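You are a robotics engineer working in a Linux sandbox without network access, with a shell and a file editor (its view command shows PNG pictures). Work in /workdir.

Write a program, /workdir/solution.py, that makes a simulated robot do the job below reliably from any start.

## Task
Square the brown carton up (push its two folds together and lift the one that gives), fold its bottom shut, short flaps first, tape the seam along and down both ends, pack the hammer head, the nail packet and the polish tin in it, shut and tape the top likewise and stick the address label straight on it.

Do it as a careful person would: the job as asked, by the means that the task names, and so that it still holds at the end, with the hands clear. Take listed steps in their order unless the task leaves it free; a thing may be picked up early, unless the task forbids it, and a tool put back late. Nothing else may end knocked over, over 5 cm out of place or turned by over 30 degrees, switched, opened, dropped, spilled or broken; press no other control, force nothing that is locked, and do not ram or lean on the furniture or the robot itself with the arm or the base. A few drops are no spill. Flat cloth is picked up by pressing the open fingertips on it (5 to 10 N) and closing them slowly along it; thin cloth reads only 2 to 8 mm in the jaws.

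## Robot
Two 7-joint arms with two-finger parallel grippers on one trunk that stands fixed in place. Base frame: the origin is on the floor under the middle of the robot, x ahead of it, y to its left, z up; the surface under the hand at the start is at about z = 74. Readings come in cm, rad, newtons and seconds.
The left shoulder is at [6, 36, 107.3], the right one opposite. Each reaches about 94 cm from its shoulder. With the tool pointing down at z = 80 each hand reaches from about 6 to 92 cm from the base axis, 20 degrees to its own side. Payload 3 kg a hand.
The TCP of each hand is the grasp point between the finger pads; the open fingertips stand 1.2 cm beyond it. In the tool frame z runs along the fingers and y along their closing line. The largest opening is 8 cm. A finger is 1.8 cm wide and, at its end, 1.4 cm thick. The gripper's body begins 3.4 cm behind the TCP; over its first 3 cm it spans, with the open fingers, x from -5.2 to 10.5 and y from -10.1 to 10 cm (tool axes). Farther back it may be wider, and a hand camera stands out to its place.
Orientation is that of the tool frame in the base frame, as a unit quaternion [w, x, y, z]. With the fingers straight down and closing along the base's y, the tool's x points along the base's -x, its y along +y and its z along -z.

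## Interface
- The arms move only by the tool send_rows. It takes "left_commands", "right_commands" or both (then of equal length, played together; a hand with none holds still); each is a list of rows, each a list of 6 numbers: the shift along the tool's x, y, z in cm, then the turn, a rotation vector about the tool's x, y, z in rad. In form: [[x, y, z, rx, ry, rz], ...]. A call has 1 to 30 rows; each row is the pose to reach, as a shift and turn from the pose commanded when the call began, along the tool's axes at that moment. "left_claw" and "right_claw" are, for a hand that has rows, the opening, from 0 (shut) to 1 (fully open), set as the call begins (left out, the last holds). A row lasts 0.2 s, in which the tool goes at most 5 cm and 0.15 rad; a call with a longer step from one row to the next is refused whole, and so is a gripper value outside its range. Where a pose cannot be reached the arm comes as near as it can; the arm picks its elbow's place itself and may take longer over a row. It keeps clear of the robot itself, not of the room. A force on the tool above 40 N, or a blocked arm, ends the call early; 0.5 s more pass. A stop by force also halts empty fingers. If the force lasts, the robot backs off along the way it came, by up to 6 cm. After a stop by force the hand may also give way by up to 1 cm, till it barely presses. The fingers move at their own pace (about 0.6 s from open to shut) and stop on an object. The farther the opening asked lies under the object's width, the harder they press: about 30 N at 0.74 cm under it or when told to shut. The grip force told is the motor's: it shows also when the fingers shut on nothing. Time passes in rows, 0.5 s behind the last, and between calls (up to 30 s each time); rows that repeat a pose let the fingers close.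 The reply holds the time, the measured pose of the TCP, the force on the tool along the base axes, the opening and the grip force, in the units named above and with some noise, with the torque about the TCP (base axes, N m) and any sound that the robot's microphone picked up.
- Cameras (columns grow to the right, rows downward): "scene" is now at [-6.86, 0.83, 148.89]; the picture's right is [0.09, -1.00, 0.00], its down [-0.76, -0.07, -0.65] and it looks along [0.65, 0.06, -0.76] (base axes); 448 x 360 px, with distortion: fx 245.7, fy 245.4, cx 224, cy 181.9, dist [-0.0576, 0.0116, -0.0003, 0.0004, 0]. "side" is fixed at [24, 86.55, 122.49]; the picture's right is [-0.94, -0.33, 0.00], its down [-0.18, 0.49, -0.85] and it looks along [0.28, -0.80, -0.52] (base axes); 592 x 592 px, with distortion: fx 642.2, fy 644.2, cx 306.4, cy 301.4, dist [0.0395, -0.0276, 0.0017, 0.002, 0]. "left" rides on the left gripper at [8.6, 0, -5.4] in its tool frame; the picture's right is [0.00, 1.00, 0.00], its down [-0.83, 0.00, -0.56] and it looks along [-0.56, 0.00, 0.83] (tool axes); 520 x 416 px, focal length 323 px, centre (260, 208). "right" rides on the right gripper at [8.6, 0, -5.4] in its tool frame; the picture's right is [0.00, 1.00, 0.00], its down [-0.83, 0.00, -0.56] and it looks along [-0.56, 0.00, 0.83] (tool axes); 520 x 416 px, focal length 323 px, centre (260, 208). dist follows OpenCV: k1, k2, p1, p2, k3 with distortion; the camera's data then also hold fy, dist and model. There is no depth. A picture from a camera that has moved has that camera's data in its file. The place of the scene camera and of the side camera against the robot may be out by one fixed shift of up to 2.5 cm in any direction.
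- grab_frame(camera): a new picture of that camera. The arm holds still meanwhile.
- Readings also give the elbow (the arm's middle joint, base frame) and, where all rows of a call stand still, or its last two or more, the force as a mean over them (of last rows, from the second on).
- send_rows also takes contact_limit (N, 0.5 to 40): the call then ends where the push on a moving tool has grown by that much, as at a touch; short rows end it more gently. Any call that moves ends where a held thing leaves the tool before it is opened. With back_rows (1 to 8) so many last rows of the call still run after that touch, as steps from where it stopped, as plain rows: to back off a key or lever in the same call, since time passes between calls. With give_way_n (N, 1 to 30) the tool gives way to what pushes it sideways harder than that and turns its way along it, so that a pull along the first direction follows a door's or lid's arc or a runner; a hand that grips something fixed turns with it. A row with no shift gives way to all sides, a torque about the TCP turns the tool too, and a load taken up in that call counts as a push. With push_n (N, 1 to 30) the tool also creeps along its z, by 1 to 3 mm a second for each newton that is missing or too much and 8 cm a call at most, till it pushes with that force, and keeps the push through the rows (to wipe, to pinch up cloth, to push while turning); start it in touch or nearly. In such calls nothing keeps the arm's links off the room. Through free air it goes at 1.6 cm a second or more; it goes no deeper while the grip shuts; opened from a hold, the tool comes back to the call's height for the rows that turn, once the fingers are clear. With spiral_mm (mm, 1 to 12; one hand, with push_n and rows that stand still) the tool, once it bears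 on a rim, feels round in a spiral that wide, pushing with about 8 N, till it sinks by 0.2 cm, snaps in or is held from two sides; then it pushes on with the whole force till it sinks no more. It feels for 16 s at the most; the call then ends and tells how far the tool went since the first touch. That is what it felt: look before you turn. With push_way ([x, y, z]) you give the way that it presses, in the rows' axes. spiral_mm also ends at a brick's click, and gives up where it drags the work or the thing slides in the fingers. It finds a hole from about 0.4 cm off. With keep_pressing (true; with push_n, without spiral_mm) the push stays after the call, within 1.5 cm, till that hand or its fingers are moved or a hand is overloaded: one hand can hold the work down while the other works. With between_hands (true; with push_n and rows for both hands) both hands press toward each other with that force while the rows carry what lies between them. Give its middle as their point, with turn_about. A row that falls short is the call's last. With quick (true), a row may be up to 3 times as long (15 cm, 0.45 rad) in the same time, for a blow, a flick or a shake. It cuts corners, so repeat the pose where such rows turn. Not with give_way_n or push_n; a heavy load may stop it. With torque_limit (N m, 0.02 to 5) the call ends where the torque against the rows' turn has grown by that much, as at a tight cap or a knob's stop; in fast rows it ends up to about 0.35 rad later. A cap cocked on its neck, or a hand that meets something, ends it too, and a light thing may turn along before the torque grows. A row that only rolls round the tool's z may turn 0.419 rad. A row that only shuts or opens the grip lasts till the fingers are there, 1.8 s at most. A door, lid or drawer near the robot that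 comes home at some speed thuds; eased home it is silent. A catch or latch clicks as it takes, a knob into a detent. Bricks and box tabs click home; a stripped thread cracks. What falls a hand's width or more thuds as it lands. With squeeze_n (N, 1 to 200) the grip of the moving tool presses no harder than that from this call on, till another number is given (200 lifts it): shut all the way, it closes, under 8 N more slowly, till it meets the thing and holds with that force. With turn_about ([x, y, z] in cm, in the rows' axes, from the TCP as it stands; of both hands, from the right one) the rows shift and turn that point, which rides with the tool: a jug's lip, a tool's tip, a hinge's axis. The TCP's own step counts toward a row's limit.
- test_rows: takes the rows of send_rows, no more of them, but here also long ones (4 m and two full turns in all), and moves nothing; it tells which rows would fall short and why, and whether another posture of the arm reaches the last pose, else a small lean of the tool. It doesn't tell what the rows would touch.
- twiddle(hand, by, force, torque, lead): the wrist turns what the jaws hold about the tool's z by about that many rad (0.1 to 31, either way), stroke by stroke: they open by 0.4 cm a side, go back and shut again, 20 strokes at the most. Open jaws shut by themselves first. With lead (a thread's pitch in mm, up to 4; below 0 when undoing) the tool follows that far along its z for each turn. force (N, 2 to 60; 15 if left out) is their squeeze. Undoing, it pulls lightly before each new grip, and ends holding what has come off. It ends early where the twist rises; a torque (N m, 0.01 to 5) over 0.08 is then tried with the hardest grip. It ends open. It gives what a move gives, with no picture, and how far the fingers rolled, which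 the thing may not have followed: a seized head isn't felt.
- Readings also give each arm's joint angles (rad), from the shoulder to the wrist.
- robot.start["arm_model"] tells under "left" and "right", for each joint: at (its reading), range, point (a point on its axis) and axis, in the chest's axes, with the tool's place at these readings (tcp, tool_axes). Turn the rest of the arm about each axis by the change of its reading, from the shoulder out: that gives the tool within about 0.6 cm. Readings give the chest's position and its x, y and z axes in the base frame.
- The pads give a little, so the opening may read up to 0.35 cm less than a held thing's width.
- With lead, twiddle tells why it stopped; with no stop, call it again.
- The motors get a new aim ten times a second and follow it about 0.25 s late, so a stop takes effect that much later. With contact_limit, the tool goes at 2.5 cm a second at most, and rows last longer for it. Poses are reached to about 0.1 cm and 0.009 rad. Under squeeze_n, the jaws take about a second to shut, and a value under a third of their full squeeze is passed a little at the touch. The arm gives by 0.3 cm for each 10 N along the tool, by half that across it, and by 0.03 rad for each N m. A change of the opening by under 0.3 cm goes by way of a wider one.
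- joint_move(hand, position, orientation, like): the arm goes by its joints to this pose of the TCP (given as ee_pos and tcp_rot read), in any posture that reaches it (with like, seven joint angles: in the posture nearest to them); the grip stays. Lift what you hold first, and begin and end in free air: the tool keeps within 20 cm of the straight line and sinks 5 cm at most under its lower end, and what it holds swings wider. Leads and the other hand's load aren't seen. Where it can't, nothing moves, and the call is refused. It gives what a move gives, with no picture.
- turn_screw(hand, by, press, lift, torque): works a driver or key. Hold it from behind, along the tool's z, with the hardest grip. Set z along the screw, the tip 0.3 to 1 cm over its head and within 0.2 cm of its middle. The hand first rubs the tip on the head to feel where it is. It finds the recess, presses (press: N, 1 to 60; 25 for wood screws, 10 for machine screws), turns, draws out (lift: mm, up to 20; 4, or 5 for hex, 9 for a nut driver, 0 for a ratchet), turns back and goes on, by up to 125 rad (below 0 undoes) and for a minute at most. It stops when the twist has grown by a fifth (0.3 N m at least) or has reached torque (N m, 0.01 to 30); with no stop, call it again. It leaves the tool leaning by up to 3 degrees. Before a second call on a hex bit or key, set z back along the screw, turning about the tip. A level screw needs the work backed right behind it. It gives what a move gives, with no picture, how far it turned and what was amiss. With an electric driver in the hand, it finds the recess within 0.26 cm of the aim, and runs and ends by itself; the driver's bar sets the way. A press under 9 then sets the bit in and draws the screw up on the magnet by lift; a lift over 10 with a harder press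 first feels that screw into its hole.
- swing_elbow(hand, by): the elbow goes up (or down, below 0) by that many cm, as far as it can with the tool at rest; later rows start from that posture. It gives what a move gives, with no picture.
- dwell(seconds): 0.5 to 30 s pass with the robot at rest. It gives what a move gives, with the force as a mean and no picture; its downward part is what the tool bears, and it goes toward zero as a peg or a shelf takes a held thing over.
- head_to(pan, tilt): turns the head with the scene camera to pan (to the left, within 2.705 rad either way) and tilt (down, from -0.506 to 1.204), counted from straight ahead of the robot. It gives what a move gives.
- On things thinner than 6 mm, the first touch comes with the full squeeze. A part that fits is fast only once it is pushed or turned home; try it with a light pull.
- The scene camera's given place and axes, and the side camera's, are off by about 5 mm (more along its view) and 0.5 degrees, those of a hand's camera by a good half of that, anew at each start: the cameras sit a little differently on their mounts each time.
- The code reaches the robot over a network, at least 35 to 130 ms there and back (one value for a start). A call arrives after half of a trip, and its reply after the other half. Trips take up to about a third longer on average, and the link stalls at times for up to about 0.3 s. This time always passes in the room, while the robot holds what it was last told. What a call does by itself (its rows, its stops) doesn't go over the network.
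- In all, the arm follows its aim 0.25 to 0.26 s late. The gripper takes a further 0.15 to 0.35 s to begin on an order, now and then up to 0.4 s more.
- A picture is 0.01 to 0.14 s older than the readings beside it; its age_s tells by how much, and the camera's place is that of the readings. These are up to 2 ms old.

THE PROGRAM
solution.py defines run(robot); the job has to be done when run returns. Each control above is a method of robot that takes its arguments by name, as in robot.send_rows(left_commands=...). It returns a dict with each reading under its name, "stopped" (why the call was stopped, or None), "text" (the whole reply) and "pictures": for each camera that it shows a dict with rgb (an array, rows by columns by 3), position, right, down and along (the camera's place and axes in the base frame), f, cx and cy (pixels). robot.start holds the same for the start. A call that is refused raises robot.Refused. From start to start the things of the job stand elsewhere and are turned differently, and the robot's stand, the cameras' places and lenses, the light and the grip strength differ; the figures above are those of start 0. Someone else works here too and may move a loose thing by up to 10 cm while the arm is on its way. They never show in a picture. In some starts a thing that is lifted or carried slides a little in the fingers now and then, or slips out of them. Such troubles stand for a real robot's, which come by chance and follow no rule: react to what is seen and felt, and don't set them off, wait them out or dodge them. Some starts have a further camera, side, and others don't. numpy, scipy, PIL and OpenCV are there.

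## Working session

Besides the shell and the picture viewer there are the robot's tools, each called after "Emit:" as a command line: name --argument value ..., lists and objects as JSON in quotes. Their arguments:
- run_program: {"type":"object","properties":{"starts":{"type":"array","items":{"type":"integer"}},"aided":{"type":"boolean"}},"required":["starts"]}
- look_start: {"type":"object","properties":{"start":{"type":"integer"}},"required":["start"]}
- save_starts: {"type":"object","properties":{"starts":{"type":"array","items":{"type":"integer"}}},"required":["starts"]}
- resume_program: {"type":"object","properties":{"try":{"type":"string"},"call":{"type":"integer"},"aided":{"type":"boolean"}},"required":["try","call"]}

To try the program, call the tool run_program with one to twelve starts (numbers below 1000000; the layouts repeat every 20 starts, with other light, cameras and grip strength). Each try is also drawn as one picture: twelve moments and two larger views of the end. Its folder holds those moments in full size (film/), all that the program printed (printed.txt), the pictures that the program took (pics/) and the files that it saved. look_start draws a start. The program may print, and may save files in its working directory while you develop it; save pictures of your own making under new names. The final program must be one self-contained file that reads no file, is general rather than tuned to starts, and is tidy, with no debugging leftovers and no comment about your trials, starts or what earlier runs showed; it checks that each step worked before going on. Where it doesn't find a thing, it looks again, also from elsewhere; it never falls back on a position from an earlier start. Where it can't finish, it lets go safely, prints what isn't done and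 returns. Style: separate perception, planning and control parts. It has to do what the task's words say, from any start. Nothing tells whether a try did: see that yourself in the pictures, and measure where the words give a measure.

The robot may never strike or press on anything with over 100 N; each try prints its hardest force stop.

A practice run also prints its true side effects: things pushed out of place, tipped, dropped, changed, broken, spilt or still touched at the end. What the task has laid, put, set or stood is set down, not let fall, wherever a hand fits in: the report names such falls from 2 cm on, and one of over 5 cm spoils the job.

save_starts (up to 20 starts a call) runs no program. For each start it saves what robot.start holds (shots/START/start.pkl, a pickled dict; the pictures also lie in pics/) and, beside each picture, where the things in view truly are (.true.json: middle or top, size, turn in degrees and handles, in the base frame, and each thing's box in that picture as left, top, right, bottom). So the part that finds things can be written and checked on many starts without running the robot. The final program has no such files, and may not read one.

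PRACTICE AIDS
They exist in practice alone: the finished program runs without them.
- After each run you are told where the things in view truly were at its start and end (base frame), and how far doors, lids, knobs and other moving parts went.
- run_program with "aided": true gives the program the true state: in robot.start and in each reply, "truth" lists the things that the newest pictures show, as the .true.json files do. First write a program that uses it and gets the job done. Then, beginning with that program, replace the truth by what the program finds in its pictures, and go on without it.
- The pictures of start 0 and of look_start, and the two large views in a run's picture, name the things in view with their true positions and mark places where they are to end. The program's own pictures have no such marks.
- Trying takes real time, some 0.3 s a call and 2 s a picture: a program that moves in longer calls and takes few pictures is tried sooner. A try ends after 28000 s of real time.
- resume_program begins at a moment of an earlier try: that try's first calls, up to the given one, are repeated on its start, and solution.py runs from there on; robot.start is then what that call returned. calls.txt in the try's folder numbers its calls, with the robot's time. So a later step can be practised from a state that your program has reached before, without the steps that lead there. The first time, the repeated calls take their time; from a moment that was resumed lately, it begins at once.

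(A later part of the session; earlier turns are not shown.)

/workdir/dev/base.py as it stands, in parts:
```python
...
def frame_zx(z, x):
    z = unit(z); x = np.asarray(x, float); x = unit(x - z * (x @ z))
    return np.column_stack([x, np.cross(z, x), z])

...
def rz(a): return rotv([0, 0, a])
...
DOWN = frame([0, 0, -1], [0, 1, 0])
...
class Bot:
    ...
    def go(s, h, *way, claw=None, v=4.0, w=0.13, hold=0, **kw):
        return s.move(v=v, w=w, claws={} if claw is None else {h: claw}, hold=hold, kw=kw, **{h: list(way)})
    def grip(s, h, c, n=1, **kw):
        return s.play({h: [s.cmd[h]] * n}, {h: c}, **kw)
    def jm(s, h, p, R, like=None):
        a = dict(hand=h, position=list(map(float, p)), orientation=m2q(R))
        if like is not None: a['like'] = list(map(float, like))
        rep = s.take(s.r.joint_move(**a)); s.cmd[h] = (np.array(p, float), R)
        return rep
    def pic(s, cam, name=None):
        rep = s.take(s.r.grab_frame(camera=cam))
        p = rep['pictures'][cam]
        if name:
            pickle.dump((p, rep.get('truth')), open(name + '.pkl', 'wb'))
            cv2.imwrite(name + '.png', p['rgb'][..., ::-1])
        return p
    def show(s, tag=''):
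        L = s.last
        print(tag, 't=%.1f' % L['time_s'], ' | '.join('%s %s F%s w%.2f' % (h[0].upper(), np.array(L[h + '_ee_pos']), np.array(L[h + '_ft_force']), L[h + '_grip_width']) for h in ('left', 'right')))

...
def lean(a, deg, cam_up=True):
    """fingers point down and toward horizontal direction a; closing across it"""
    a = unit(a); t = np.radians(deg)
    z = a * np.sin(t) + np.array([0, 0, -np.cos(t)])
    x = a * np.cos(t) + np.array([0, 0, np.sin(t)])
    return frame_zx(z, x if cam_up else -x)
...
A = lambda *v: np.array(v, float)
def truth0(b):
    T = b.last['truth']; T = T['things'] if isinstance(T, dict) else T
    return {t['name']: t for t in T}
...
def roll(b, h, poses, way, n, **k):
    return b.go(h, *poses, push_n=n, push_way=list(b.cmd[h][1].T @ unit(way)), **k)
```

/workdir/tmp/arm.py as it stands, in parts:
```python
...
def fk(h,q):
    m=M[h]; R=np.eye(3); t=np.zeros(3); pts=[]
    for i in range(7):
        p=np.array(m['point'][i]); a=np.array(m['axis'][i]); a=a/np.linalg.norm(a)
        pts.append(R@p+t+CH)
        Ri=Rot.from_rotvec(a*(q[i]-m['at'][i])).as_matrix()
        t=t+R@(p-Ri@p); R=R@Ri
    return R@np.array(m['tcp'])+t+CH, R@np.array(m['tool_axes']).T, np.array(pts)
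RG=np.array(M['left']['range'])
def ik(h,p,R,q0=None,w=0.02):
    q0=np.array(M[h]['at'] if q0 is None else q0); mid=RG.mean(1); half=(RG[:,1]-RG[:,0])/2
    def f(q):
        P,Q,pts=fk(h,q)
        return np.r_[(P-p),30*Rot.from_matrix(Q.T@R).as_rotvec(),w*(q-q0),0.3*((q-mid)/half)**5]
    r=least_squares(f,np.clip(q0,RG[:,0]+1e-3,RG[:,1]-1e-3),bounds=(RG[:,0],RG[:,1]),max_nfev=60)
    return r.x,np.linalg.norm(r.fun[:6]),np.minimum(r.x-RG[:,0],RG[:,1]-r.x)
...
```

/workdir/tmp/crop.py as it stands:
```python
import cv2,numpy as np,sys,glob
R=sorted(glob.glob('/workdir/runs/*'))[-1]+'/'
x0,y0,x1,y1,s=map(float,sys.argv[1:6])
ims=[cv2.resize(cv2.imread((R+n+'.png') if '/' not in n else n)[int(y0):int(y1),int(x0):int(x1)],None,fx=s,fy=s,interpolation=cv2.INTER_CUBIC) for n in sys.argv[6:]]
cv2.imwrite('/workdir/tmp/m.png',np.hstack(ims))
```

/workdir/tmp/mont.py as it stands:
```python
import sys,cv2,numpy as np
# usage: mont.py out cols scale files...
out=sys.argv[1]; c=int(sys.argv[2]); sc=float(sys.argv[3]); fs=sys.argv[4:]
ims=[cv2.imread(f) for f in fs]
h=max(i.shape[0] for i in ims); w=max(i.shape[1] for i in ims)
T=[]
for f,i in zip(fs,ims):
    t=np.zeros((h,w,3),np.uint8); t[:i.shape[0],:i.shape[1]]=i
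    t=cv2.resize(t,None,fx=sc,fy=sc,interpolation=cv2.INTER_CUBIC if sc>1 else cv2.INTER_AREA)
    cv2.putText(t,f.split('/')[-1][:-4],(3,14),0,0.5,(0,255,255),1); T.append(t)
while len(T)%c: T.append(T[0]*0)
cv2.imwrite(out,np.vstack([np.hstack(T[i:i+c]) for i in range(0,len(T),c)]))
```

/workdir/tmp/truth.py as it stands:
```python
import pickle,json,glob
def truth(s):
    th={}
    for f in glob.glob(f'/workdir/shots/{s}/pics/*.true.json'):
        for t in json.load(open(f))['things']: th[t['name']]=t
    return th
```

Emit:
resume_program --try "035_start0" --call 239 --aided true

```text
start 0: the program ran to its end; ended at 599 s after 32 calls; force stops 0; side effects: none; picture: runs/036_start0/film.png
truly, at the start (base frame, cm): brown carton middle [51.0, 19.0, 74.2], turned -90.0 degrees; hammer head middle [41.1, 45.2, 75.5], turned -103.0 degrees; brown carton inside top [47.0, 19.0, 81.3], turned -90.0 degrees; nail packet middle [50.7, 35.5, 75.4], turned -49.0 degrees; polish tin middle [45.3, -30.5, 75.6], turned -61.0 degrees; address label middle [61.3, 43.0, 81.5], turned -90.0 degrees; brown carton back top flap middle [59.1, 5.0, 75.1], turned to 0.0 degrees (shut 90.0, open 0.0); brown carton back wall middle [51.0, 5.0, 75.1], turned to 178.0 degrees (shut 90.0, open 0.0); red tape gun middle [57.4, -16.6, 76.9], turned 10.0 degrees; brown carton back bottom flap middle [42.9, 5.0, 75.1], turned to 0.0 degrees (shut 90.0, open 0.0); brown carton front top flap middle [59.1, 19.0, 74.2], turned to 0.0 degrees (shut 90.0, open 0.0); brown carton left top flap middle [58.7, 22.0, 74.8], turned to 0.0 degrees (shut 90.0, open 0.0); brown carton left wall middle [51.0, 22.0, 74.8], turned to 2.0 degrees (shut 90.0, open 0.0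); brown carton left bottom flap middle [43.3, 22.0, 74.8], turned to 0.0 degrees (shut 90.0, open 0.0); brown carton front bottom flap middle [42.9, 19.0, 74.2], turned to 0.0 degrees (shut 90.0, open 0.0); label feeder middle [65.1, 43.0, 77.7], turned -90.0 degrees
truly, at the end (base frame, cm): brown carton middle [52.3, 0.4, 78.7], turned -180.0 degrees; polish tin middle [46.8, 7.3, 76.3], turned 27.0 degrees; address label middle [61.3, 43.0, 81.5], turned -90.0 degrees; red tape gun middle [58.2, -16.3, 76.9], turned 10.0 degrees; brown carton front top flap middle [52.3, 3.9, 83.3], turned to 90.2 degrees (shut 90.0, open 0.0); brown carton back top flap middle [51.8, 11.1, 83.3], turned to 90.3 degrees (shut 90.0, open 0.0); brown carton back wall middle [51.8, 14.7, 78.7], turned to 92.1 degrees (shut 90.0, open 0.0); brown carton right top flap middle [45.4, 7.6, 82.9], turned to 90.0 degrees (shut 90.0, open 0.0); brown carton left top flap middle [58.6, 7.4, 82.9], turned to 90.0 degrees (shut 90.0, open 0.0); brown carton right wall middle [41.8, 7.5, 78.7], turned to 87.9 degrees (shut 90.0, open 0.0); brown carton front bottom flap middle [52.3, 3.9, 74.2], turned to 90.0 degrees (shut 90.0, open 0.0); brown carton left wall middle [62.2, 7.6, 78.7], turned to 87.9 degrees (shut 90.0, open 0.0); label feeder middle [65.1, 43.0, 77.7], turned -90.0 degrees; brown carton right bottom flap middle [45.4, 7.6, 74.5], turned to 89.7 degrees (shut 90.0, open 0.0); brown carton left bottom flap middle [58.6, 7.4, 74.5], turned to 89.7 degrees (shut 90.0, open 0.0); leaflet middle [84.8, 25.7, 87.3], turned -89.0 degrees
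truly, parts that move: brown carton back top flap turns from 90 (shut) to 0 (open) degrees: 0 at the start, -80.6 to 90.3 on the way, 90.3 at the end; brown carton back wall turns from 90 (shut) to 0 (open) degrees: 178 at the start, 92 to 178 on the way, 92.1 at the end; brown carton back bottom flap turns from 90 (shut) to 0 (open) degrees: 0 at the start, 0 to 0 on the way, 0 at the end; brown carton front top flap turns from 90 (shut) to 0 (open) degrees: 0 at the start, -80.2 to 90.3 on the way, 90.2 at the end; brown carton left top flap turns from 90 (shut) to 0 (open) degrees: 0 at the start, 0 to 100.6 on the way, 90 at the end; brown carton left wall turns from 90 (shut) to 0 (open) degrees: 2 at the start, 2 to 88 on the way, 87.9 at the end; brown carton left bottom flap turns from 90 (shut) to 0 (open) degrees: 0 at the start, 0 to 89.7 on the way, 89.7 at the end; brown carton front bottom flap turns from 90 (shut) to 0 (open) degrees: 0 at the start, 0 to 90 on the way, 90 at the end
shut p [ 53.8 -18.9  77. ] F [ 1.2 -1.1 -0.5] T [0.06, -0.19, -0.13] w2.20 g30
free p [73.5  7.4 93.5] F [ 0.3  0.  -4.4] T [-0.02, -0.04, 0.01] w2.20 g30
press p [72.7  7.4 93.5] F [ 2.8  0.  -4.2] T [-0.01, -0.55, 0.06] w2.20 g30
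[63.5  7.4 77.8] []
   note: ['heard: rip']
80.75 p [71.5  7.5 97.1] F [ 2.9  0.7 -4.6] T [0.02, -0.45, 0.07] w2.20 g30
[63.5  7.4 80.8]
83.25 p [ 68.5   7.5 100.7] F [ 1.8  0.5 -4.6] T [-0.02, -0.27, 0.01] w2.20 g30
[63.5  7.6 83.3]
   note: ['heard: snap, rip']
corner p [ 64.2   7.5 103. ] F [ 1.5 -0.4 -0.8] T [-0.07, -0.19, 0.05] w2.20 g30
   note: ['heard: rip']
10 p [ 63.9   7.5 103. ] F [ 3.7 -0.2  3.8] T [-0.06, -0.53, 0.05] w2.20 g29
[62.3  7.5 84.7]
   note: ['heard: rip']
7.5 p [ 61.1   7.6 103.1] F [0.6 0.3 4.4] T [-0.11, 0.23, 0.0] w2.20 g30
[58.9  7.6 84.9]
   note: ['heard: rip']
5 p [ 58.6   7.5 103.2] F [ 0.5 -0.6  4. ] T [-0.03, 0.08, -0.01] w2.20 g30
[57.   7.5 84.9]
side t=546.0 L [52.  13.3 84.9] F[-2.8 -0.1 13. ] w6.35 | R [ 58.6   7.5 103.2] F[0.4 0.1 4.2] w2.20
   note: ['heard: rip, rip, rip']
-3 p [ 46.1   7.5 102.9] F [1.2 0.3 5.8] T [-0.03, -0.38, -0.01] w2.20 g30
[49.2  7.5 84.8]
   note: ['heard: rip, rip']
-10 p [ 35.8   7.4 102.1] F [1.2 0.6 2.3] T [-0.01, -0.37, -0.03] w2.20 g30
[41.8  7.4 84.8]
   note: ['heard: rip']
corner p [23.7  7.5 90.9] F [-3.8  0.3 -4. ] T [0.0, 0.55, 0.06] w2.20 g30
83.05 p [23.8  7.5 90.9] F [-4.  -0.4 -3. ] T [0.01, 0.55, 0.05] w2.20 g30
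[40.1  7.6 82.7]
   note: ['heard: rip']
80.75 p [23.6  7.5 88.6] F [-4.8 -0.9 -4.5] T [0.02, 0.63, 0.07] w2.20 g30
[40.2  7.4 80.7]
   note: ['heard: rip, snap, rip']
77.95 p [23.6  7.5 85.6] F [-4.9  0.4 -4.7] T [-0.01, 0.58, 0.03] w2.20 g30
[40.2  7.4 78. ]
-55 p [27.3  7.5 91. ] F [-1.4  0.1 -4.2] T [-0.04, 0.43, 0.0] w2.19 g30
-45 p [29.7  7.5 93.1] F [-1.4 -0.3 -4.2] T [-0.02, 0.44, 0.0] w2.19 g30
   note: ['heard: snap']
-41 p [30.8  7.5 93.8] F [-1.9 -0.5 -4.6] T [-0.03, 0.48, 0.06] w2.19 g30
above p [ 54.2 -18.8  79.2] F [ 0.4  0.5 -3. ] T [-0.11, 0.27, 0.02] w2.20 g30
   note: ['stopped in row 9 (right hand): the force on the tool changed by as much as was asked; the commanded pose now l']
down p [ 54.3 -18.9  77. ] F [-0.7  0.7 -3.2] T [-0.14, 0.3, 0.03] w2.20 g30
[a2] Bt=90 Bw=92 Fb=90 Ft=90 Lt=90 Rb=90 Rt=90 lw=88 rw=88 | carton [52.3, 0.4, 78.7] y-180.0 t90
```

```bash
cd /workdir; python3 tmp/crop.py 180 140 480 340 3 a2; cp tmp/m.png tmp/m2.png;  python3 tmp/crop.py 160 120 320 250 5 a3; cd tmp; python3 mont.py m3.png 2 1 m2.png m.png
```

```text
(no output)
```

View /workdir/tmp/m3.png

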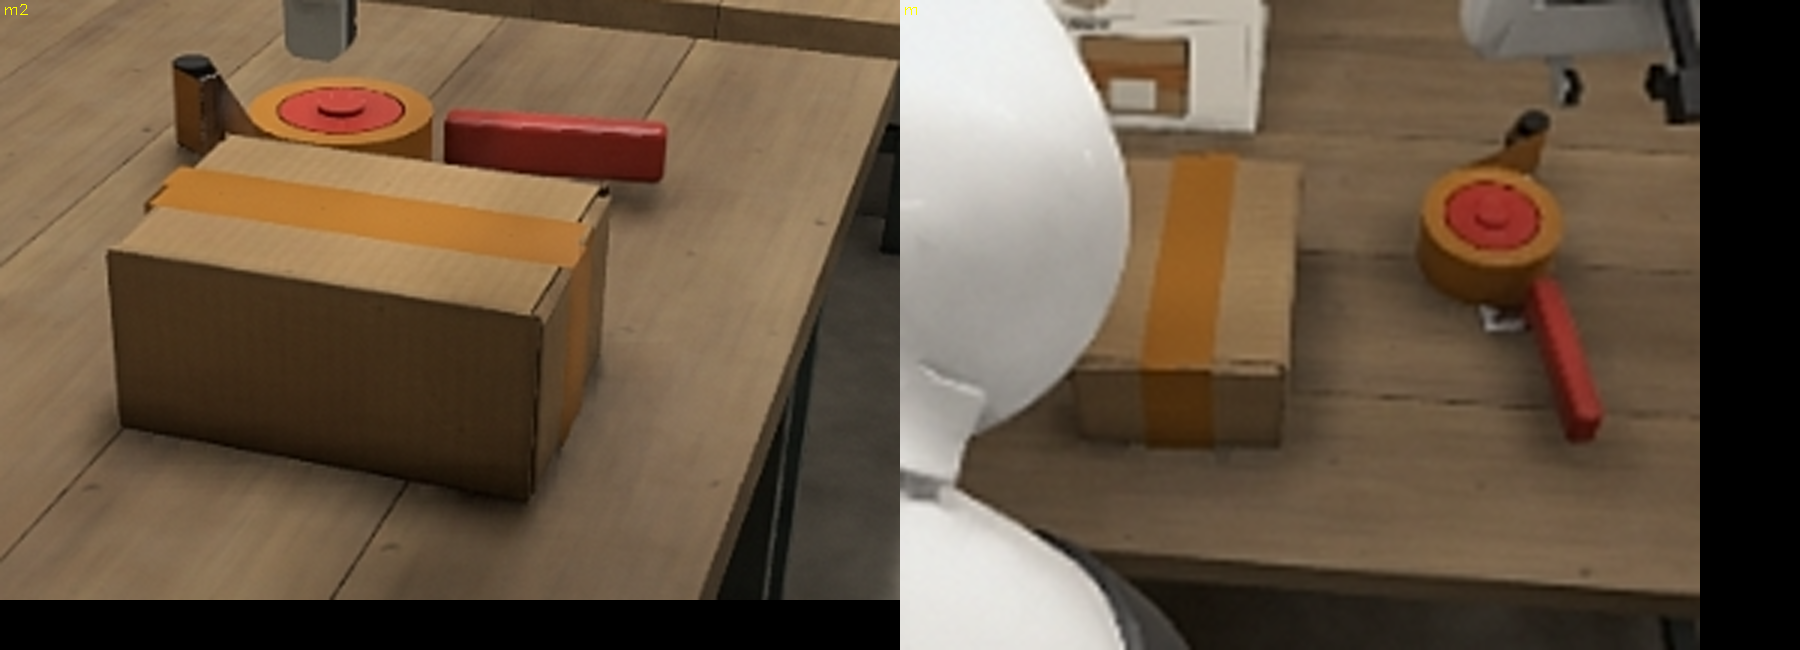

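```bash
cd /workdir; tail -1 runs/036_start0/calls.txt
cat > dev/e28.py <<'E'
def run(robot):
    b = Bot(robot); C = A(52.0, 7.5, 0); Z = 83.75
    b.go('right', ([60, -5, 104], rz(np.pi / 2) @ DOWN), ([68, 7.5, 92], rz(np.pi * 0.95) @ DOWN), hold=2); b.pic('right', 'far')
    b.go('right', ([62, -5, 104], rz(np.pi / 2) @ DOWN), ([56, 18, 96], lean([0, 1, 0], 35, True)))
    def LR(g): g = np.radians(g); return frame_zx([np.cos(g), 0, -np.sin(g)], [0, 1, 0])
    R = LR(31); P = A(57.3, 43, 82.15)
    b.go('left', ([46, 43, 98], rz(-np.pi / 2) @ DOWN), (P + [-5, 0, 10], R), (P + [-5, 0, 0], R), claw=0.3, hold=2); print(np.array(b.last['left_joint angles']))
    b.go('left', (P, R), v=1, hold=2); b.show('at'); b.pic('right', 'a0')
    b.grip('left', 0, 5); b.show('shut'); b.pic('right', 'a1')
    for d in ((-1, 0, 0.5), (-3, 0, 1.5), (-6, 0, 3), (-10, 0, 6)):
        b.go('left', (P + d, R), v=0.4, hold=2); b.show(d); b.pic('right', 'b%d' % -d[0]); print(truth0(b).get('address label'))
E
cat dev/base.py dev/e28.py > solution.py
```

```text
271 598.6 s grab_frame
```

Emit:
resume_program --try "036_start0" --call 271 --aided true

```text
start 0: the program ran to its end; ended at 633 s after 17 calls; force stops 0; side effects: none; picture: runs/037_start0/film.png
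truly, at the start (base frame, cm): brown carton middle [51.0, 19.0, 74.2], turned -90.0 degrees; hammer head middle [41.1, 45.2, 75.5], turned -103.0 degrees; brown carton inside top [47.0, 19.0, 81.3], turned -90.0 degrees; nail packet middle [50.7, 35.5, 75.4], turned -49.0 degrees; polish tin middle [45.3, -30.5, 75.6], turned -61.0 degrees; address label middle [61.3, 43.0, 81.5], turned -90.0 degrees; brown carton back top flap middle [59.1, 5.0, 75.1], turned to 0.0 degrees (shut 90.0, open 0.0); brown carton back wall middle [51.0, 5.0, 75.1], turned to 178.0 degrees (shut 90.0, open 0.0); red tape gun middle [57.4, -16.6, 76.9], turned 10.0 degrees; brown carton back bottom flap middle [42.9, 5.0, 75.1], turned to 0.0 degrees (shut 90.0, open 0.0); brown carton front top flap middle [59.1, 19.0, 74.2], turned to 0.0 degrees (shut 90.0, open 0.0); brown carton left top flap middle [58.7, 22.0, 74.8], turned to 0.0 degrees (shut 90.0, open 0.0); brown carton left wall middle [51.0, 22.0, 74.8], turned to 2.0 degrees (shut 90.0, open 0.0); brown carton left bottom flap middle [43.3, 22.0, 74.8], turned to 0.0 degrees (shut 90.0, open 0.0); brown carton front bottom flap middle [42.9, 19.0, 74.2], turned to 0.0 degrees (shut 90.0, open 0.0); label feeder middle [65.1, 43.0, 77.7], turned -90.0 degrees
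truly, at the end (base frame, cm): brown carton middle [52.2, 0.4, 78.7], turned -180.0 degrees; address label middle [61.3, 43.0, 81.5], turned -90.0 degrees; brown carton back top flap middle [51.7, 11.2, 83.3], turned to 90.3 degrees (shut 90.0, open 0.0); brown carton left top flap middle [58.6, 7.4, 82.9], turned to 90.0 degrees (shut 90.0, open 0.0); brown carton back wall middle [51.7, 14.7, 78.7], turned to 92.1 degrees (shut 90.0, open 0.0); brown carton front top flap middle [52.2, 3.9, 83.3], turned to 90.2 degrees (shut 90.0, open 0.0); brown carton right top flap middle [45.4, 7.6, 82.9], turned to 90.0 degrees (shut 90.0, open 0.0); brown carton left wall middle [62.2, 7.6, 78.7], turned to 87.9 degrees (shut 90.0, open 0.0); label feeder middle [65.1, 43.0, 77.7], turned -90.0 degrees; brown carton right wall middle [41.8, 7.5, 78.7], turned to 87.9 degrees (shut 90.0, open 0.0); leaflet middle [84.8, 25.7, 87.3], turned -89.0 degrees; red tape gun middle [58.3, -16.3, 76.9], turned 10.0 degrees
truly, parts that move: brown carton back top flap turns from 90 (shut) to 0 (open) degrees: 0 at the start, 0 to 90.3 on the way, 90.3 at the end; brown carton back wall turns from 90 (shut) to 0 (open) degrees: 178 at the start, 92 to 178 on the way, 92.1 at the end; brown carton back bottom flap turns from 90 (shut) to 0 (open) degrees: 0 at the start, 0 to 0 on the way, 0 at the end; brown carton front top flap turns from 90 (shut) to 0 (open) degrees: 0 at the start, 0 to 90.3 on the way, 90.2 at the end; brown carton left top flap turns from 90 (shut) to 0 (open) degrees: 0 at the start, 0 to 90 on the way, 90 at the end; brown carton left wall turns from 90 (shut) to 0 (open) degrees: 2 at the start, 2 to 87.9 on the way, 87.9 at the end; brown carton left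 bottom flap turns from 90 (shut) to 0 (open) degrees: 0 at the start, 0 to 0 on the way, 0 at the end; brown carton front bottom flap turns from 90 (shut) to 0 (open) degrees: 0 at the start, 0 to 0 on the way, 0 at the end
   note: ['left hand out of reach, approached as far as the arm can: row 24 (row 24: joint 5, 7 at its end (1 is at the s']
   off by left 3.0 0.009 [52.4 43.  85.2] [52.3 43.  82.2] [ 0.4  0.2 -0.6] ['left hand out of reach, approached as far as the arm can: row 24 (row 24: joint 5, 7 at its end (1 is at the shoulder); short by 3.1 cm and 0.0 rad)']
[-1.7 -0.9  1.9  2.7  2.9  1.  -3.6]
   note: ['left hand out of reach, approached as far as the arm can: row 5 (row 5: joint 5, 7 at its end (1 is at the sho']
   off by left 1.99 0.015 [55.8 43.2 83.4] [57.3 43.  82.2] [ 0.1 -0.2  1.1] ['left hand out of reach, approached as far as the arm can: row 5 (row 5: joint 5, 7 at its end (1 is at the shoulder); short by 1.0 cm and 0.017 rad)']
at t=619.6 L [55.8 43.2 83.4] F[ 0.1 -0.2  1.1] w2.36 | R [55.9 18.1 95.8] F[0.6 0.2 0.1] w4.79
shut t=621.9 L [55.7 43.1 83.4] F[-0.7 -0.1 -0.5] w0.00 | R [55.9 18.1 95.8] F[-0.4  0.5 -0.3] w4.79
   note: ['left hand out of reach, approached as far as the arm can: row 3 (row 3: joint 5, 7 at its end (1 is at the sho']
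(-1, 0, 0.5) t=623.2 L [56.1 43.2 83. ] F[-0.1  0.   0.2] w0.00 | R [55.9 18.1 95.8] F[ 0.1 -0.3  0.1] w4.79
{'name': 'address label', 'centre': [61.3, 43.0, 81.5], 'size': [5.8, 9.0, 0.0], 'yaw': -90.0, 'tilt': 0, 'foot_top_z': [81.4, 81.6]}
(-3, 0, 1.5) t=625.6 L [54.1 43.2 84.1] F[-0.4 -0.2  0.3] w0.00 | R [55.9 18.1 95.8] F[-0.4  0.3  0.5] w4.79
{'name': 'address label', 'centre': [61.3, 43.0, 81.5], 'size': [5.8, 9.0, 0.0], 'yaw': -90.0, 'tilt': 0, 'foot_top_z': [81.4, 81.6]}
(-6, 0, 3) t=628.6 L [51.2 43.2 85.6] F[ 1.1 -0.3  0.3] w0.00 | R [55.9 18.1 95.8] F[ 0.3 -0.5 -0.2] w4.79
{'name': 'address label', 'centre': [61.3, 43.0, 81.5], 'size': [5.8, 9.0, 0.0], 'yaw': -90.0, 'tilt': 0, 'foot_top_z': [81.4, 81.6]}
(-10, 0, 6) t=632.5 L [47.2 43.3 88.7] F[-0.2  0.   0.7] w0.00 | R [55.9 18.1 95.8] F[-0.5  1.9  0.2] w4.79
{'name': 'address label', 'centre': [61.3, 43.0, 81.5], 'size': [5.8, 9.0, 0.0], 'yaw': -90.0, 'tilt': 0, 'foot_top_z': [81.4, 81.6]}
```

```bash
cd /workdir/tmp; R=../runs/037_start0; python3 mont.py m.png 3 1.0 $R/far.png $R/a0.png $R/a1.png $R/b3.png $R/b6.png $R/b10.png
```

```text
(no output)
```

View /workdir/tmp/m.png

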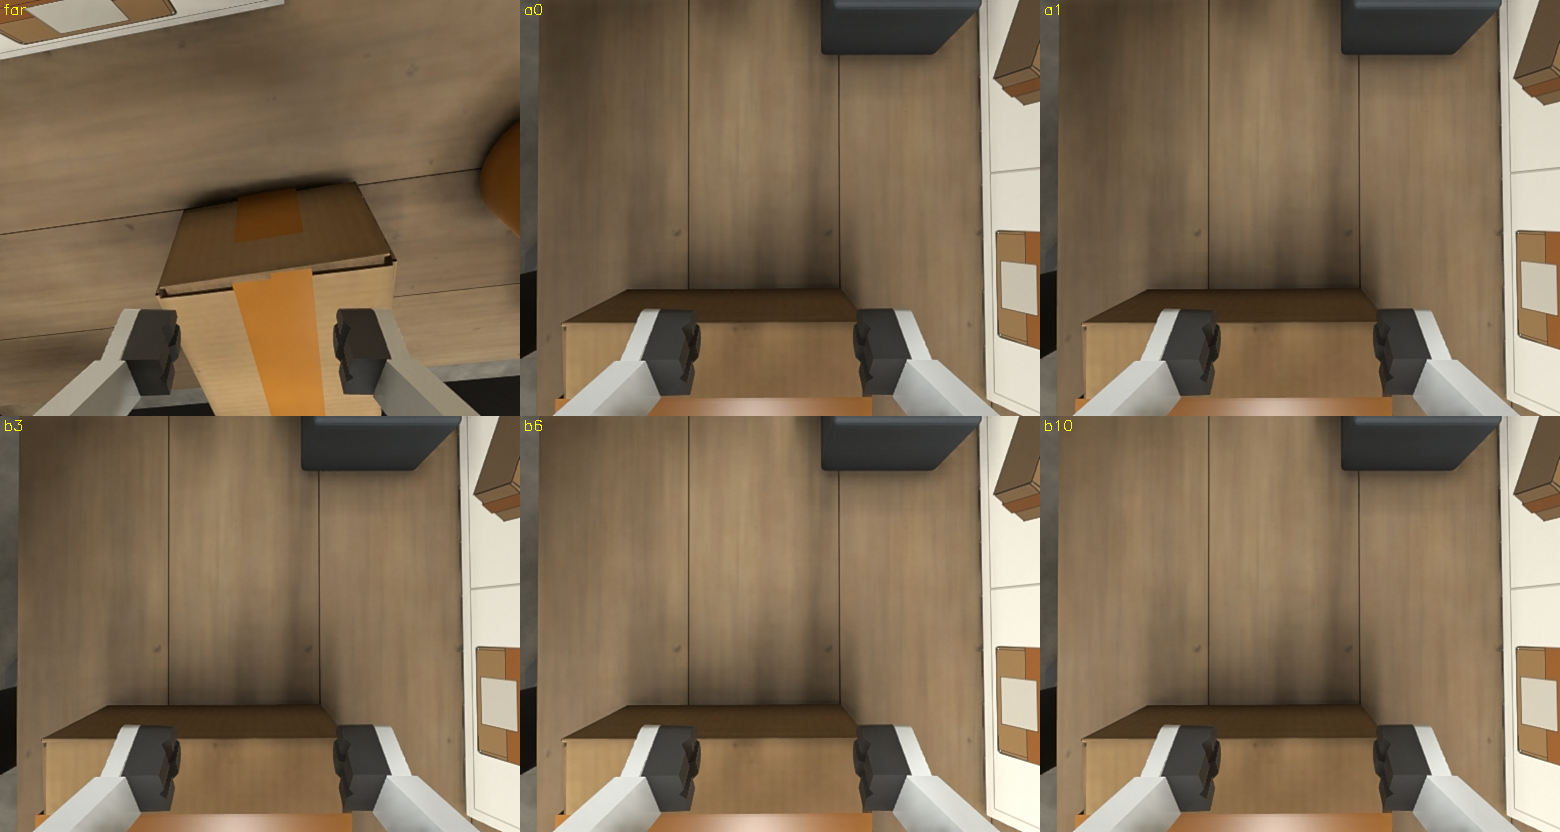

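```bash
cd /workdir
cat tmp/arm.py; cat tmp/lay.py; cd tmp; python3 lay.py; python3 -c "
import pickle
s=pickle.load(open('/workdir/shots/0/start.pkl','rb'))
for h in ('left','right'):
  m=s['arm_model'][h]
  for j in m['joints']: print(h,j)
  print(m['tcp'],m['tool_axes'])
print(s.keys())
"
```

```text
import numpy as np, pickle
from scipy.spatial.transform import Rotation as Rot
from scipy.optimize import least_squares
S=pickle.load(open('/workdir/shots/0/start.pkl','rb')); M=S['arm_model']; CH=np.array([0,0,107.3])
def fk(h,q):
    m=M[h]; R=np.eye(3); t=np.zeros(3); pts=[]
    for i in range(7):
        p=np.array(m['point'][i]); a=np.array(m['axis'][i]); a=a/np.linalg.norm(a)
        pts.append(R@p+t+CH)
        Ri=Rot.from_rotvec(a*(q[i]-m['at'][i])).as_matrix()
        t=t+R@(p-Ri@p); R=R@Ri
    return R@np.array(m['tcp'])+t+CH, R@np.array(m['tool_axes']).T, np.array(pts)
RG=np.array(M['left']['range'])
def ik(h,p,R,q0=None,w=0.02):
    q0=np.array(M[h]['at'] if q0 is None else q0); mid=RG.mean(1); half=(RG[:,1]-RG[:,0])/2
    def f(q):
        P,Q,pts=fk(h,q)
        return np.r_[(P-p),30*Rot.from_matrix(Q.T@R).as_rotvec(),w*(q-q0),0.3*((q-mid)/half)**5]
    r=least_squares(f,np.clip(q0,RG[:,0]+1e-3,RG[:,1]-1e-3),bounds=(RG[:,0],RG[:,1]),max_nfev=60)
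    return r.x,np.linalg.norm(r.fun[:6]),np.minimum(r.x-RG[:,0],RG[:,1]-r.x)
def rep(h,p,R,q0=None,tag=''):
    q,e,m=ik(h,p,R,q0); pts=fk(h,q)[2]
    print('%-22s err %.1f margin %.2f(j%d) q %s elbow %s wrist %s'%(tag,e,m.min(),m.argmin()+1,np.round(q,1),np.round(pts[3]),np.round(pts[4])))
    return q
import sys; sys.path.insert(0,'/workdir/tmp')
from truth import truth
import numpy as np
for s in range(20):
    t=truth(s); g=t.get('red tape gun'); d=np.array(g['centre'][:2])-[57.4,-16.6] if g else np.zeros(2)
    o='%2d d(%5.1f,%5.1f)'%(s,*d)
    for n in ('brown carton','hammer head','nail packet','polish tin','label feeder'):
        if n in t:
            c=np.array(t[n]['centre'][:2])-d
            if n=='brown carton':
                a=np.radians(t[n]['yaw']); c=c+7*np.array([np.cos(a),np.sin(a)])
            o+=' %s(%4.1f,%5.1f,%4d)'%(n.split()[0][0].upper(),*c,t[n]['yaw'])
        else: o+=' '*19
    print(o)
 0 d(  0.0,  0.0) B(51.0, 12.0, -90) H(41.1, 45.2,-103) N(50.7, 35.5, -49) P(45.3,-30.5, -61) L(65.1, 43.0, -90)
 1 d( -5.0,  0.0) B(56.0, 13.6,-109) H(42.8, 51.4,  45) N(44.7, 41.4,  92) P(48.8,-34.0, -21) L(65.1, 43.0, -90)
 2 d(  5.0, -5.0) B(47.4, 11.1, -85) H(38.3, 42.7, -65) N(47.8, 45.8,-106) P(50.4,-34.0,  10) L(60.8, 43.2, -93)
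 3 d(  0.0,-10.0) B(57.6, 12.8, -58) H(56.1, 47.5,  76) N(43.3, 39.8, -48) P(42.1,-39.7,-179) L(66.5, 44.3, -90)
 4 d( -5.0,  0.0) B(49.8,  8.9, -60) H(51.4, 55.5, 118) N(49.0, 38.1,-124) P(64.6,-31.9,  51) L(65.7, 38.9,-106)
 5 d(  5.0,  5.0) B(51.0, 12.0, -90) H(68.4, 30.5,-160) N(51.1, 44.8, 142) P(50.4,-35.3, -51) L(65.1, 43.0, -90)
 6 d(-10.0,  5.0) B(50.1, 10.6, -63) H(52.8, 50.1, 115) N(54.6, 35.7, -75) P(44.3,-37.4,  46) L(67.4, 45.0, -79)
 7 d( -5.0,-10.0) B(46.4,  4.8,-115) H(50.6, 49.5,   4) N(46.5, 35.5,-142) P(44.0,-31.7,  47) L(65.7, 35.2,-110)
 8 d(  5.0,  0.0)                    H(47.2, 46.8,-155) N(42.7, 34.7,  12) P(57.5,-35.2,-135) L(62.9, 44.7, -59)
 9 d(  0.0,  0.0) B(51.0, 12.0, -90) H(37.1, 41.7,-105) N(50.7, 42.7, 149) P(36.3,-18.7, 102) L(65.1, 43.0, -90)
10 d( 15.0, -5.0) B(49.4,  9.8, -67) H(40.9, 33.2,-169) N(49.5, 45.1, 154) P(45.2,-35.2, -24)                   
11 d( -5.0,-10.0)                    H(42.8, 40.5,-101) N(49.6, 51.5,  58) P(53.7,-33.9, -70) L(65.1, 43.0, -90)
12 d(-10.0, -5.0) B(50.7,  9.4, -68) H(39.8, 42.6, -22) N(50.5, 43.9, -82) P(52.2,-34.0,-160) L(61.3, 37.2, -87)
13 d(-10.0,-10.0) B(50.8, 11.1,-115) H(40.0, 37.4,  92) N(43.5, 53.0,-155) P(36.4,-11.0,-164) L(60.2, 41.2, -84)
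14 d(  0.0,  0.0) B(52.9, 11.4, -71) H(34.3, 25.9, -97) N(40.7, 38.7, -44) P(39.0,-38.5, 136) L(57.0, 40.6,-107)
15 d(-10.0,-10.0) B(56.5,  9.3,-144) H(44.8, 35.1, -94) N(47.5, 48.0,-172) P(59.3,-33.0,-146) L(61.3, 45.8,-107)
16 d( -5.0,-10.0)                    H(41.5, 41.6,-180) N(51.3, 54.0, -56) P(36.4,-17.2,  16) L(68.8, 43.9,-100)
17 d(-10.0, -5.0) B(47.0,  6.6, -78) H(48.9, 39.8,  63) N(57.8, 35.4,  73) P(54.8,-33.1,-171) L(74.0, 41.9, -96)
18 d(  0.0,  0.0) B(49.8, 11.5, -56) H(53.1, 47.6,-130) N(48.8, 36.8, -11) P(49.3,-33.3, -55)                   
19 d(-10.0,-10.0) B(51.0, 12.0, -90) H(47.8, 49.3, -84) N(38.9, 35.2, -84) P(44.0,-36.2,  94) L(65.1, 43.0, -90)Traceback (most recent call last):
  File "<string>", line 6, in <module>
    for j in m['joints']: print(h,j)
             ~^^^^^^^^^^
KeyError: 'joints'
```

```bash
cd /workdir/tmp; cat > k2.py <<'E'
import sys; sys.path.insert(0,'/workdir/dev')
from base import *
from arm import *
print(RG.T, M['left']['at'])
q=np.array(M['left']['at']); print(fk('left',q)[2], np.array(M['left']['axis']))
rng=np.random.default_rng(0)
def best(h,p,R,n=14):
    out=[]
    for i in range(n):
        q,e,m=ik(h,p,R,RG[:,0]+(RG[:,1]-RG[:,0])*rng.uniform(.2,.8,7),w=0.001)
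        if e<0.15 and not any(np.abs(q-o[1]).max()<0.5 for o in out): out.append((m.min(),q,m.argmin()+1))
    for m,q,j in sorted(out,key=lambda o:-o[0])[:2]:
        pts=fk(h,q)[2]; print('     margin %.2f j%d'%(m,j),np.round(q,1),'elbow',np.round(pts[3]),'wrist',np.round(pts[4]))
    if not out: print('     none')
if __name__=='__main__':
  for p,yaw in (((57.3,43),0),((42,31),6),((43,36),-17),((61,41),31),((72,38),0)):
    for sg in (1,-1):
        for g in (31,):
            g=np.radians(g); R=rz(np.radians(yaw))@frame_zx([np.cos(g),0,-np.sin(g)],[0,sg,0])
            print(p,yaw,sg); best('left',A(*p,82.1),R)
E
time python3 k2.py
```

```text
[[-2.9 -1.7 -2.9  0.1 -2.9 -0.6 -3.6]
 [ 2.9  1.7  2.9  3.   2.9  3.1  2.1]] [-0.10193, -0.52377, 0.03927, 2.60647, 0.02269, 1.05872, -0.07889]
[[  6.   36.  107.3]
 [  6.   36.  107.3]
 [ -9.7  34.4 134.7]
 [ -2.6  34.8 138.8]
 [ 34.8  37.6 127.2]
 [ 34.8  37.6 127.2]
 [ 43.6  38.3 116.5]] [[ 0.   0.  -1. ]
 [-0.1  1.   0. ]
 [ 0.5  0.1 -0.9]
 [-0.1  1.   0. ]
 [-0.9 -0.1  0.5]
 [-0.1  1.   0. ]
 [ 0.   0.   1. ]]
(57.3, 43) 0 1
     none
(57.3, 43) 0 -1
     none
(42, 31) 6 1
     margin 0.11 j4 [ 0.6  0.1 -0.3  2.9 -2.8  0.9  1.6] elbow [ 17.  32. 138.] wrist [ 29.  30. 100.]
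     margin 0.10 j4 [-0.1  0.1  0.3  2.9 -2.8  1.   1.5] elbow [ 18.  34. 138.] wrist [ 29.  30. 100.]
(42, 31) 6 -1
     margin 0.12 j5 [ 1.7  0.5 -1.2  2.9 -2.7  0.7 -1.1] elbow [ 11.  17. 133.] wrist [29. 26. 99.]
     margin 0.07 j5 [ 2.2 -0.3 -2.1  3.  -2.8  1.  -1.8] elbow [ 19.  41. 137.] wrist [ 28.  32. 100.]
(43, 36) -17 1
     margin 0.16 j4 [-1.3  0.3  1.   2.9  2.7  0.8  1.4] elbow [ 16.  47. 136.] wrist [ 31.  42. 100.]
     margin 0.00 j5 [ 0.8 -1.7 -2.4  2.8 -2.9  0.5 -1. ] elbow [-11.  62.  97.] wrist [24. 47. 86.]
(43, 36) -17 -1
     margin 0.18 j4 [-1.5  0.5  1.2  2.9  2.7  0.7 -2. ] elbow [ 14.  53. 134.] wrist [ 31.  43. 100.]
     margin 0.18 j5 [ 1.6 -0.5 -2.   2.9  2.7  0.7 -2. ] elbow [ 14.  54. 133.] wrist [ 31.  44. 100.]
(61, 41) 31 1
     margin 0.44 j5 [ 0.1  0.4 -0.1  2.3 -2.4  0.7  1.3] elbow [ 27.  35. 133.] wrist [ 48.  36. 100.]
     margin 0.33 j5 [ 2.1 -0.8 -2.1  2.4 -2.5  1.1  0.8] elbow [ 24.  55. 127.] wrist [46. 39. 98.]
(61, 41) 31 -1
     margin 0.44 j5 [ 0.1  0.4 -0.1  2.3 -2.4  0.7 -1.8] elbow [ 27.  34. 133.] wrist [ 49.  36. 100.]
     margin 0.33 j5 [ 2.1 -0.8 -2.1  2.4 -2.5  1.1 -2.3] elbow [ 24.  55. 127.] wrist [46. 39. 98.]
(72, 38) 0 1
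     margin 0.04 j5 [ 1.2  1.4 -1.2  2.   2.8  0.7 -3.2] elbow [ 25.  10. 110.] wrist [55. 29. 93.]
     margin 0.04 j5 [-2.  -1.4  2.   2.   2.8  0.7 -3.2] elbow [ 25.   9. 110.] wrist [55. 29. 93.]
(72, 38) 0 -1
     margin 0.04 j5 [-2.  -1.2  2.   2.   2.8  0.7 -0.2] elbow [ 26.  11. 114.] wrist [55. 29. 95.]
     margin 0.03 j5 [ 1.1  1.2 -1.1  2.   2.8  0.7 -0.3] elbow [ 27.  12. 116.] wrist [56. 30. 95.]
real	0m14.369s
user	0m14.174s
sys	0m0.244s
```

```bash
cd /workdir; cat > dev/e28.py <<'E'
def run(robot):
    b = Bot(robot); C = A(52.0, 7.5, 0); Z = 83.75
    b.go('right', ([56, 0, 102], DOWN), ([58, 27, 88], lean([0, 1, 0], 30, False)), claw=1)
    def LR(g): g = np.radians(g); return frame_zx([np.cos(g), 0, -np.sin(g)], [0, 1, 0])
    g = 38; R = LR(g); P = A(58.3, 43, 81.5) - 1.2 * R[:, 2]
    b.jm('left', P + [-4, 0, 10], R, like=[0, 0.3, 0, 2.4, 0, -0.3, -1.6]); print(np.array(b.last['left_joint angles']))
    b.go('left', (P + [-4, 0, 0], R), claw=0.35, hold=2); print(np.array(b.last['left_joint angles']))
    b.go('left', (P, R), v=1, hold=2); b.show('at'); b.pic('right', 'a0')
    b.grip('left', 0, 5); b.show('shut'); b.pic('right', 'a1')
    for d in ((0, 0, 1), (0, 0, 3), (0, 0, 6), (0, 0, 10)):
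        b.go('left', (P + d, R), v=0.4, hold=2); b.show(d); b.pic('right', 'b%d' % d[2]); print(truth0(b).get('address label'))
E
cat dev/base.py dev/e28.py > solution.py
```

```text
(no output)
```

Emit:
resume_program --try "036_start0" --call 271 --aided true

```text
start 0: the program ran to its end; ended at 624 s after 15 calls; force stops 0; side effects: order label is still touched; picture: runs/038_start0/film.png
truly, at the start (base frame, cm): brown carton middle [51.0, 19.0, 74.2], turned -90.0 degrees; hammer head middle [41.1, 45.2, 75.5], turned -103.0 degrees; brown carton inside top [47.0, 19.0, 81.3], turned -90.0 degrees; nail packet middle [50.7, 35.5, 75.4], turned -49.0 degrees; polish tin middle [45.3, -30.5, 75.6], turned -61.0 degrees; address label middle [61.3, 43.0, 81.5], turned -90.0 degrees; brown carton back top flap middle [59.1, 5.0, 75.1], turned to 0.0 degrees (shut 90.0, open 0.0); brown carton back wall middle [51.0, 5.0, 75.1], turned to 178.0 degrees (shut 90.0, open 0.0); red tape gun middle [57.4, -16.6, 76.9], turned 10.0 degrees; brown carton back bottom flap middle [42.9, 5.0, 75.1], turned to 0.0 degrees (shut 90.0, open 0.0); brown carton front top flap middle [59.1, 19.0, 74.2], turned to 0.0 degrees (shut 90.0, open 0.0); brown carton left top flap middle [58.7, 22.0, 74.8], turned to 0.0 degrees (shut 90.0, open 0.0); brown carton left wall middle [51.0, 22.0, 74.8], turned to 2.0 degrees (shut 90.0, open 0.0); brown carton left bottom flap middle [43.3, 22.0, 74.8], turned to 0.0 degrees (shut 90.0, open 0.0); brown carton front bottom flap middle [42.9, 19.0, 74.2], turned to 0.0 degrees (shut 90.0, open 0.0); label feeder middle [65.1, 43.0, 77.7], turned -90.0 degrees
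truly, at the end (base frame, cm): brown carton middle [52.2, 0.4, 78.7], turned -180.0 degrees; address label middle [60.7, 43.0, 89.2], turned -90.0 degrees; brown carton back wall middle [51.7, 14.7, 78.7], turned to 92.1 degrees (shut 90.0, open 0.0); label feeder middle [65.2, 43.0, 77.7], turned -90.0 degrees; brown carton back top flap middle [51.7, 11.2, 83.3], turned to 90.3 degrees (shut 90.0, open 0.0); brown carton left top flap middle [58.6, 7.4, 82.9], turned to 90.0 degrees (shut 90.0, open 0.0); brown carton left wall middle [62.2, 7.6, 78.7], turned to 87.9 degrees (shut 90.0, open 0.0); brown carton right top flap middle [45.4, 7.6, 82.9], turned to 90.0 degrees (shut 90.0, open 0.0); brown carton front top flap middle [52.2, 3.9, 83.3], turned to 90.2 degrees (shut 90.0, open 0.0); leaflet middle [84.8, 25.7, 87.3], turned -89.0 degrees; brown carton right wall middle [41.8, 7.5, 78.7], turned to 87.9 degrees (shut 90.0, open 0.0); red tape gun middle [58.3, -16.3, 76.9], turned 10.0 degrees
truly, parts that move: brown carton back top flap turns from 90 (shut) to 0 (open) degrees: 0 at the start, 0 to 90.3 on the way, 90.3 at the end; brown carton back wall turns from 90 (shut) to 0 (open) degrees: 178 at the start, 92.1 to 178 on the way, 92.1 at the end; brown carton back bottom flap turns from 90 (shut) to 0 (open) degrees: 0 at the start, 0 to 0 on the way, 0 at the end; brown carton front top flap turns from 90 (shut) to 0 (open) degrees: 0 at the start, 0 to 90.2 on the way, 90.2 at the end; brown carton left top flap turns from 90 (shut) to 0 (open) degrees: 0 at the start, 0 to 90 on the way, 90 at the end; brown carton left wall turns from 90 (shut) to 0 (open) degrees: 2 at the start, 2 to 87.9 on the way, 87.9 at the end; brown carton left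 bottom flap turns from 90 (shut) to 0 (open) degrees: 0 at the start, 0 to 0 on the way, 0 at the end; brown carton front bottom flap turns from 90 (shut) to 0 (open) degrees: 0 at the start, 0 to 0 on the way, 0 at the end
[-1.9  1.2  1.4  2.6 -2.5  0.6 -0.2]
[-1.8  1.3  1.2  2.6 -2.8  0.7 -0.2]
at t=611.3 L [57.4 42.9 82.2] F[-0.1  0.4  0.2] w2.78 | R [58.  27.  87.8] F[-0.2  0.  -0.3] w7.98
shut t=613.5 L [57.2 42.9 82.9] F[-1.5  0.8 17.9] w0.28 | R [58.  27.  87.8] F[ 0.3  0.  -0.3] w7.98
(0, 0, 1) t=615.4 L [57.5 42.9 83.3] F[ 3.6 -1.5  3.4] w0.04 | R [58.  27.1 87.8] F[ 0.  -0.3  0. ] w7.98
{'name': 'address label', 'centre': [61.7, 43.0, 82.4], 'size': [5.8, 9.0, 0.0], 'yaw': -90.0, 'tilt': 0, 'foot_top_z': [81.5, 83.3]}
(0, 0, 3) t=617.5 L [57.3 43.  85.2] F[-0.3  0.1 -1.5] w0.04 | R [58.  27.1 87.8] F[ 0.5 -0.2  0.4] w7.98
{'name': 'address label', 'centre': [61.4, 43.0, 83.4], 'size': [5.8, 9.0, 0.0], 'yaw': -90.0, 'tilt': 23, 'foot_top_z': [81.5, 85.3]}
(0, 0, 6) t=620.3 L [57.3 43.  88.2] F[-0.8  0.7 -1. ] w0.04 | R [58.  27.1 87.8] F[-0.3  0.3  0. ] w7.98
{'name': 'address label', 'centre': [60.6, 43.0, 85.2], 'size': [5.8, 9.0, 0.0], 'yaw': -90.0, 'tilt': 44, 'foot_top_z': [82.1, 88.3]}
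(0, 0, 10) t=623.5 L [57.3 43.  92.3] F[-0.5 -0.2 -0.7] w0.04 | R [58.  27.1 87.8] F[-0.5 -0.4 -0.2] w7.98
{'name': 'address label', 'centre': [60.7, 43.0, 89.2], 'size': [5.8, 9.0, 0.0], 'yaw': -90.0, 'tilt': 44, 'foot_top_z': [86.2, 92.3]}
```

```bash
cd /workdir/tmp; R=../runs/038_start0; python3 mont.py m.png 3 1.0 $R/a0.png $R/a1.png $R/b1.png $R/b3.png $R/b6.png $R/b10.png
```

```text
(no output)
```

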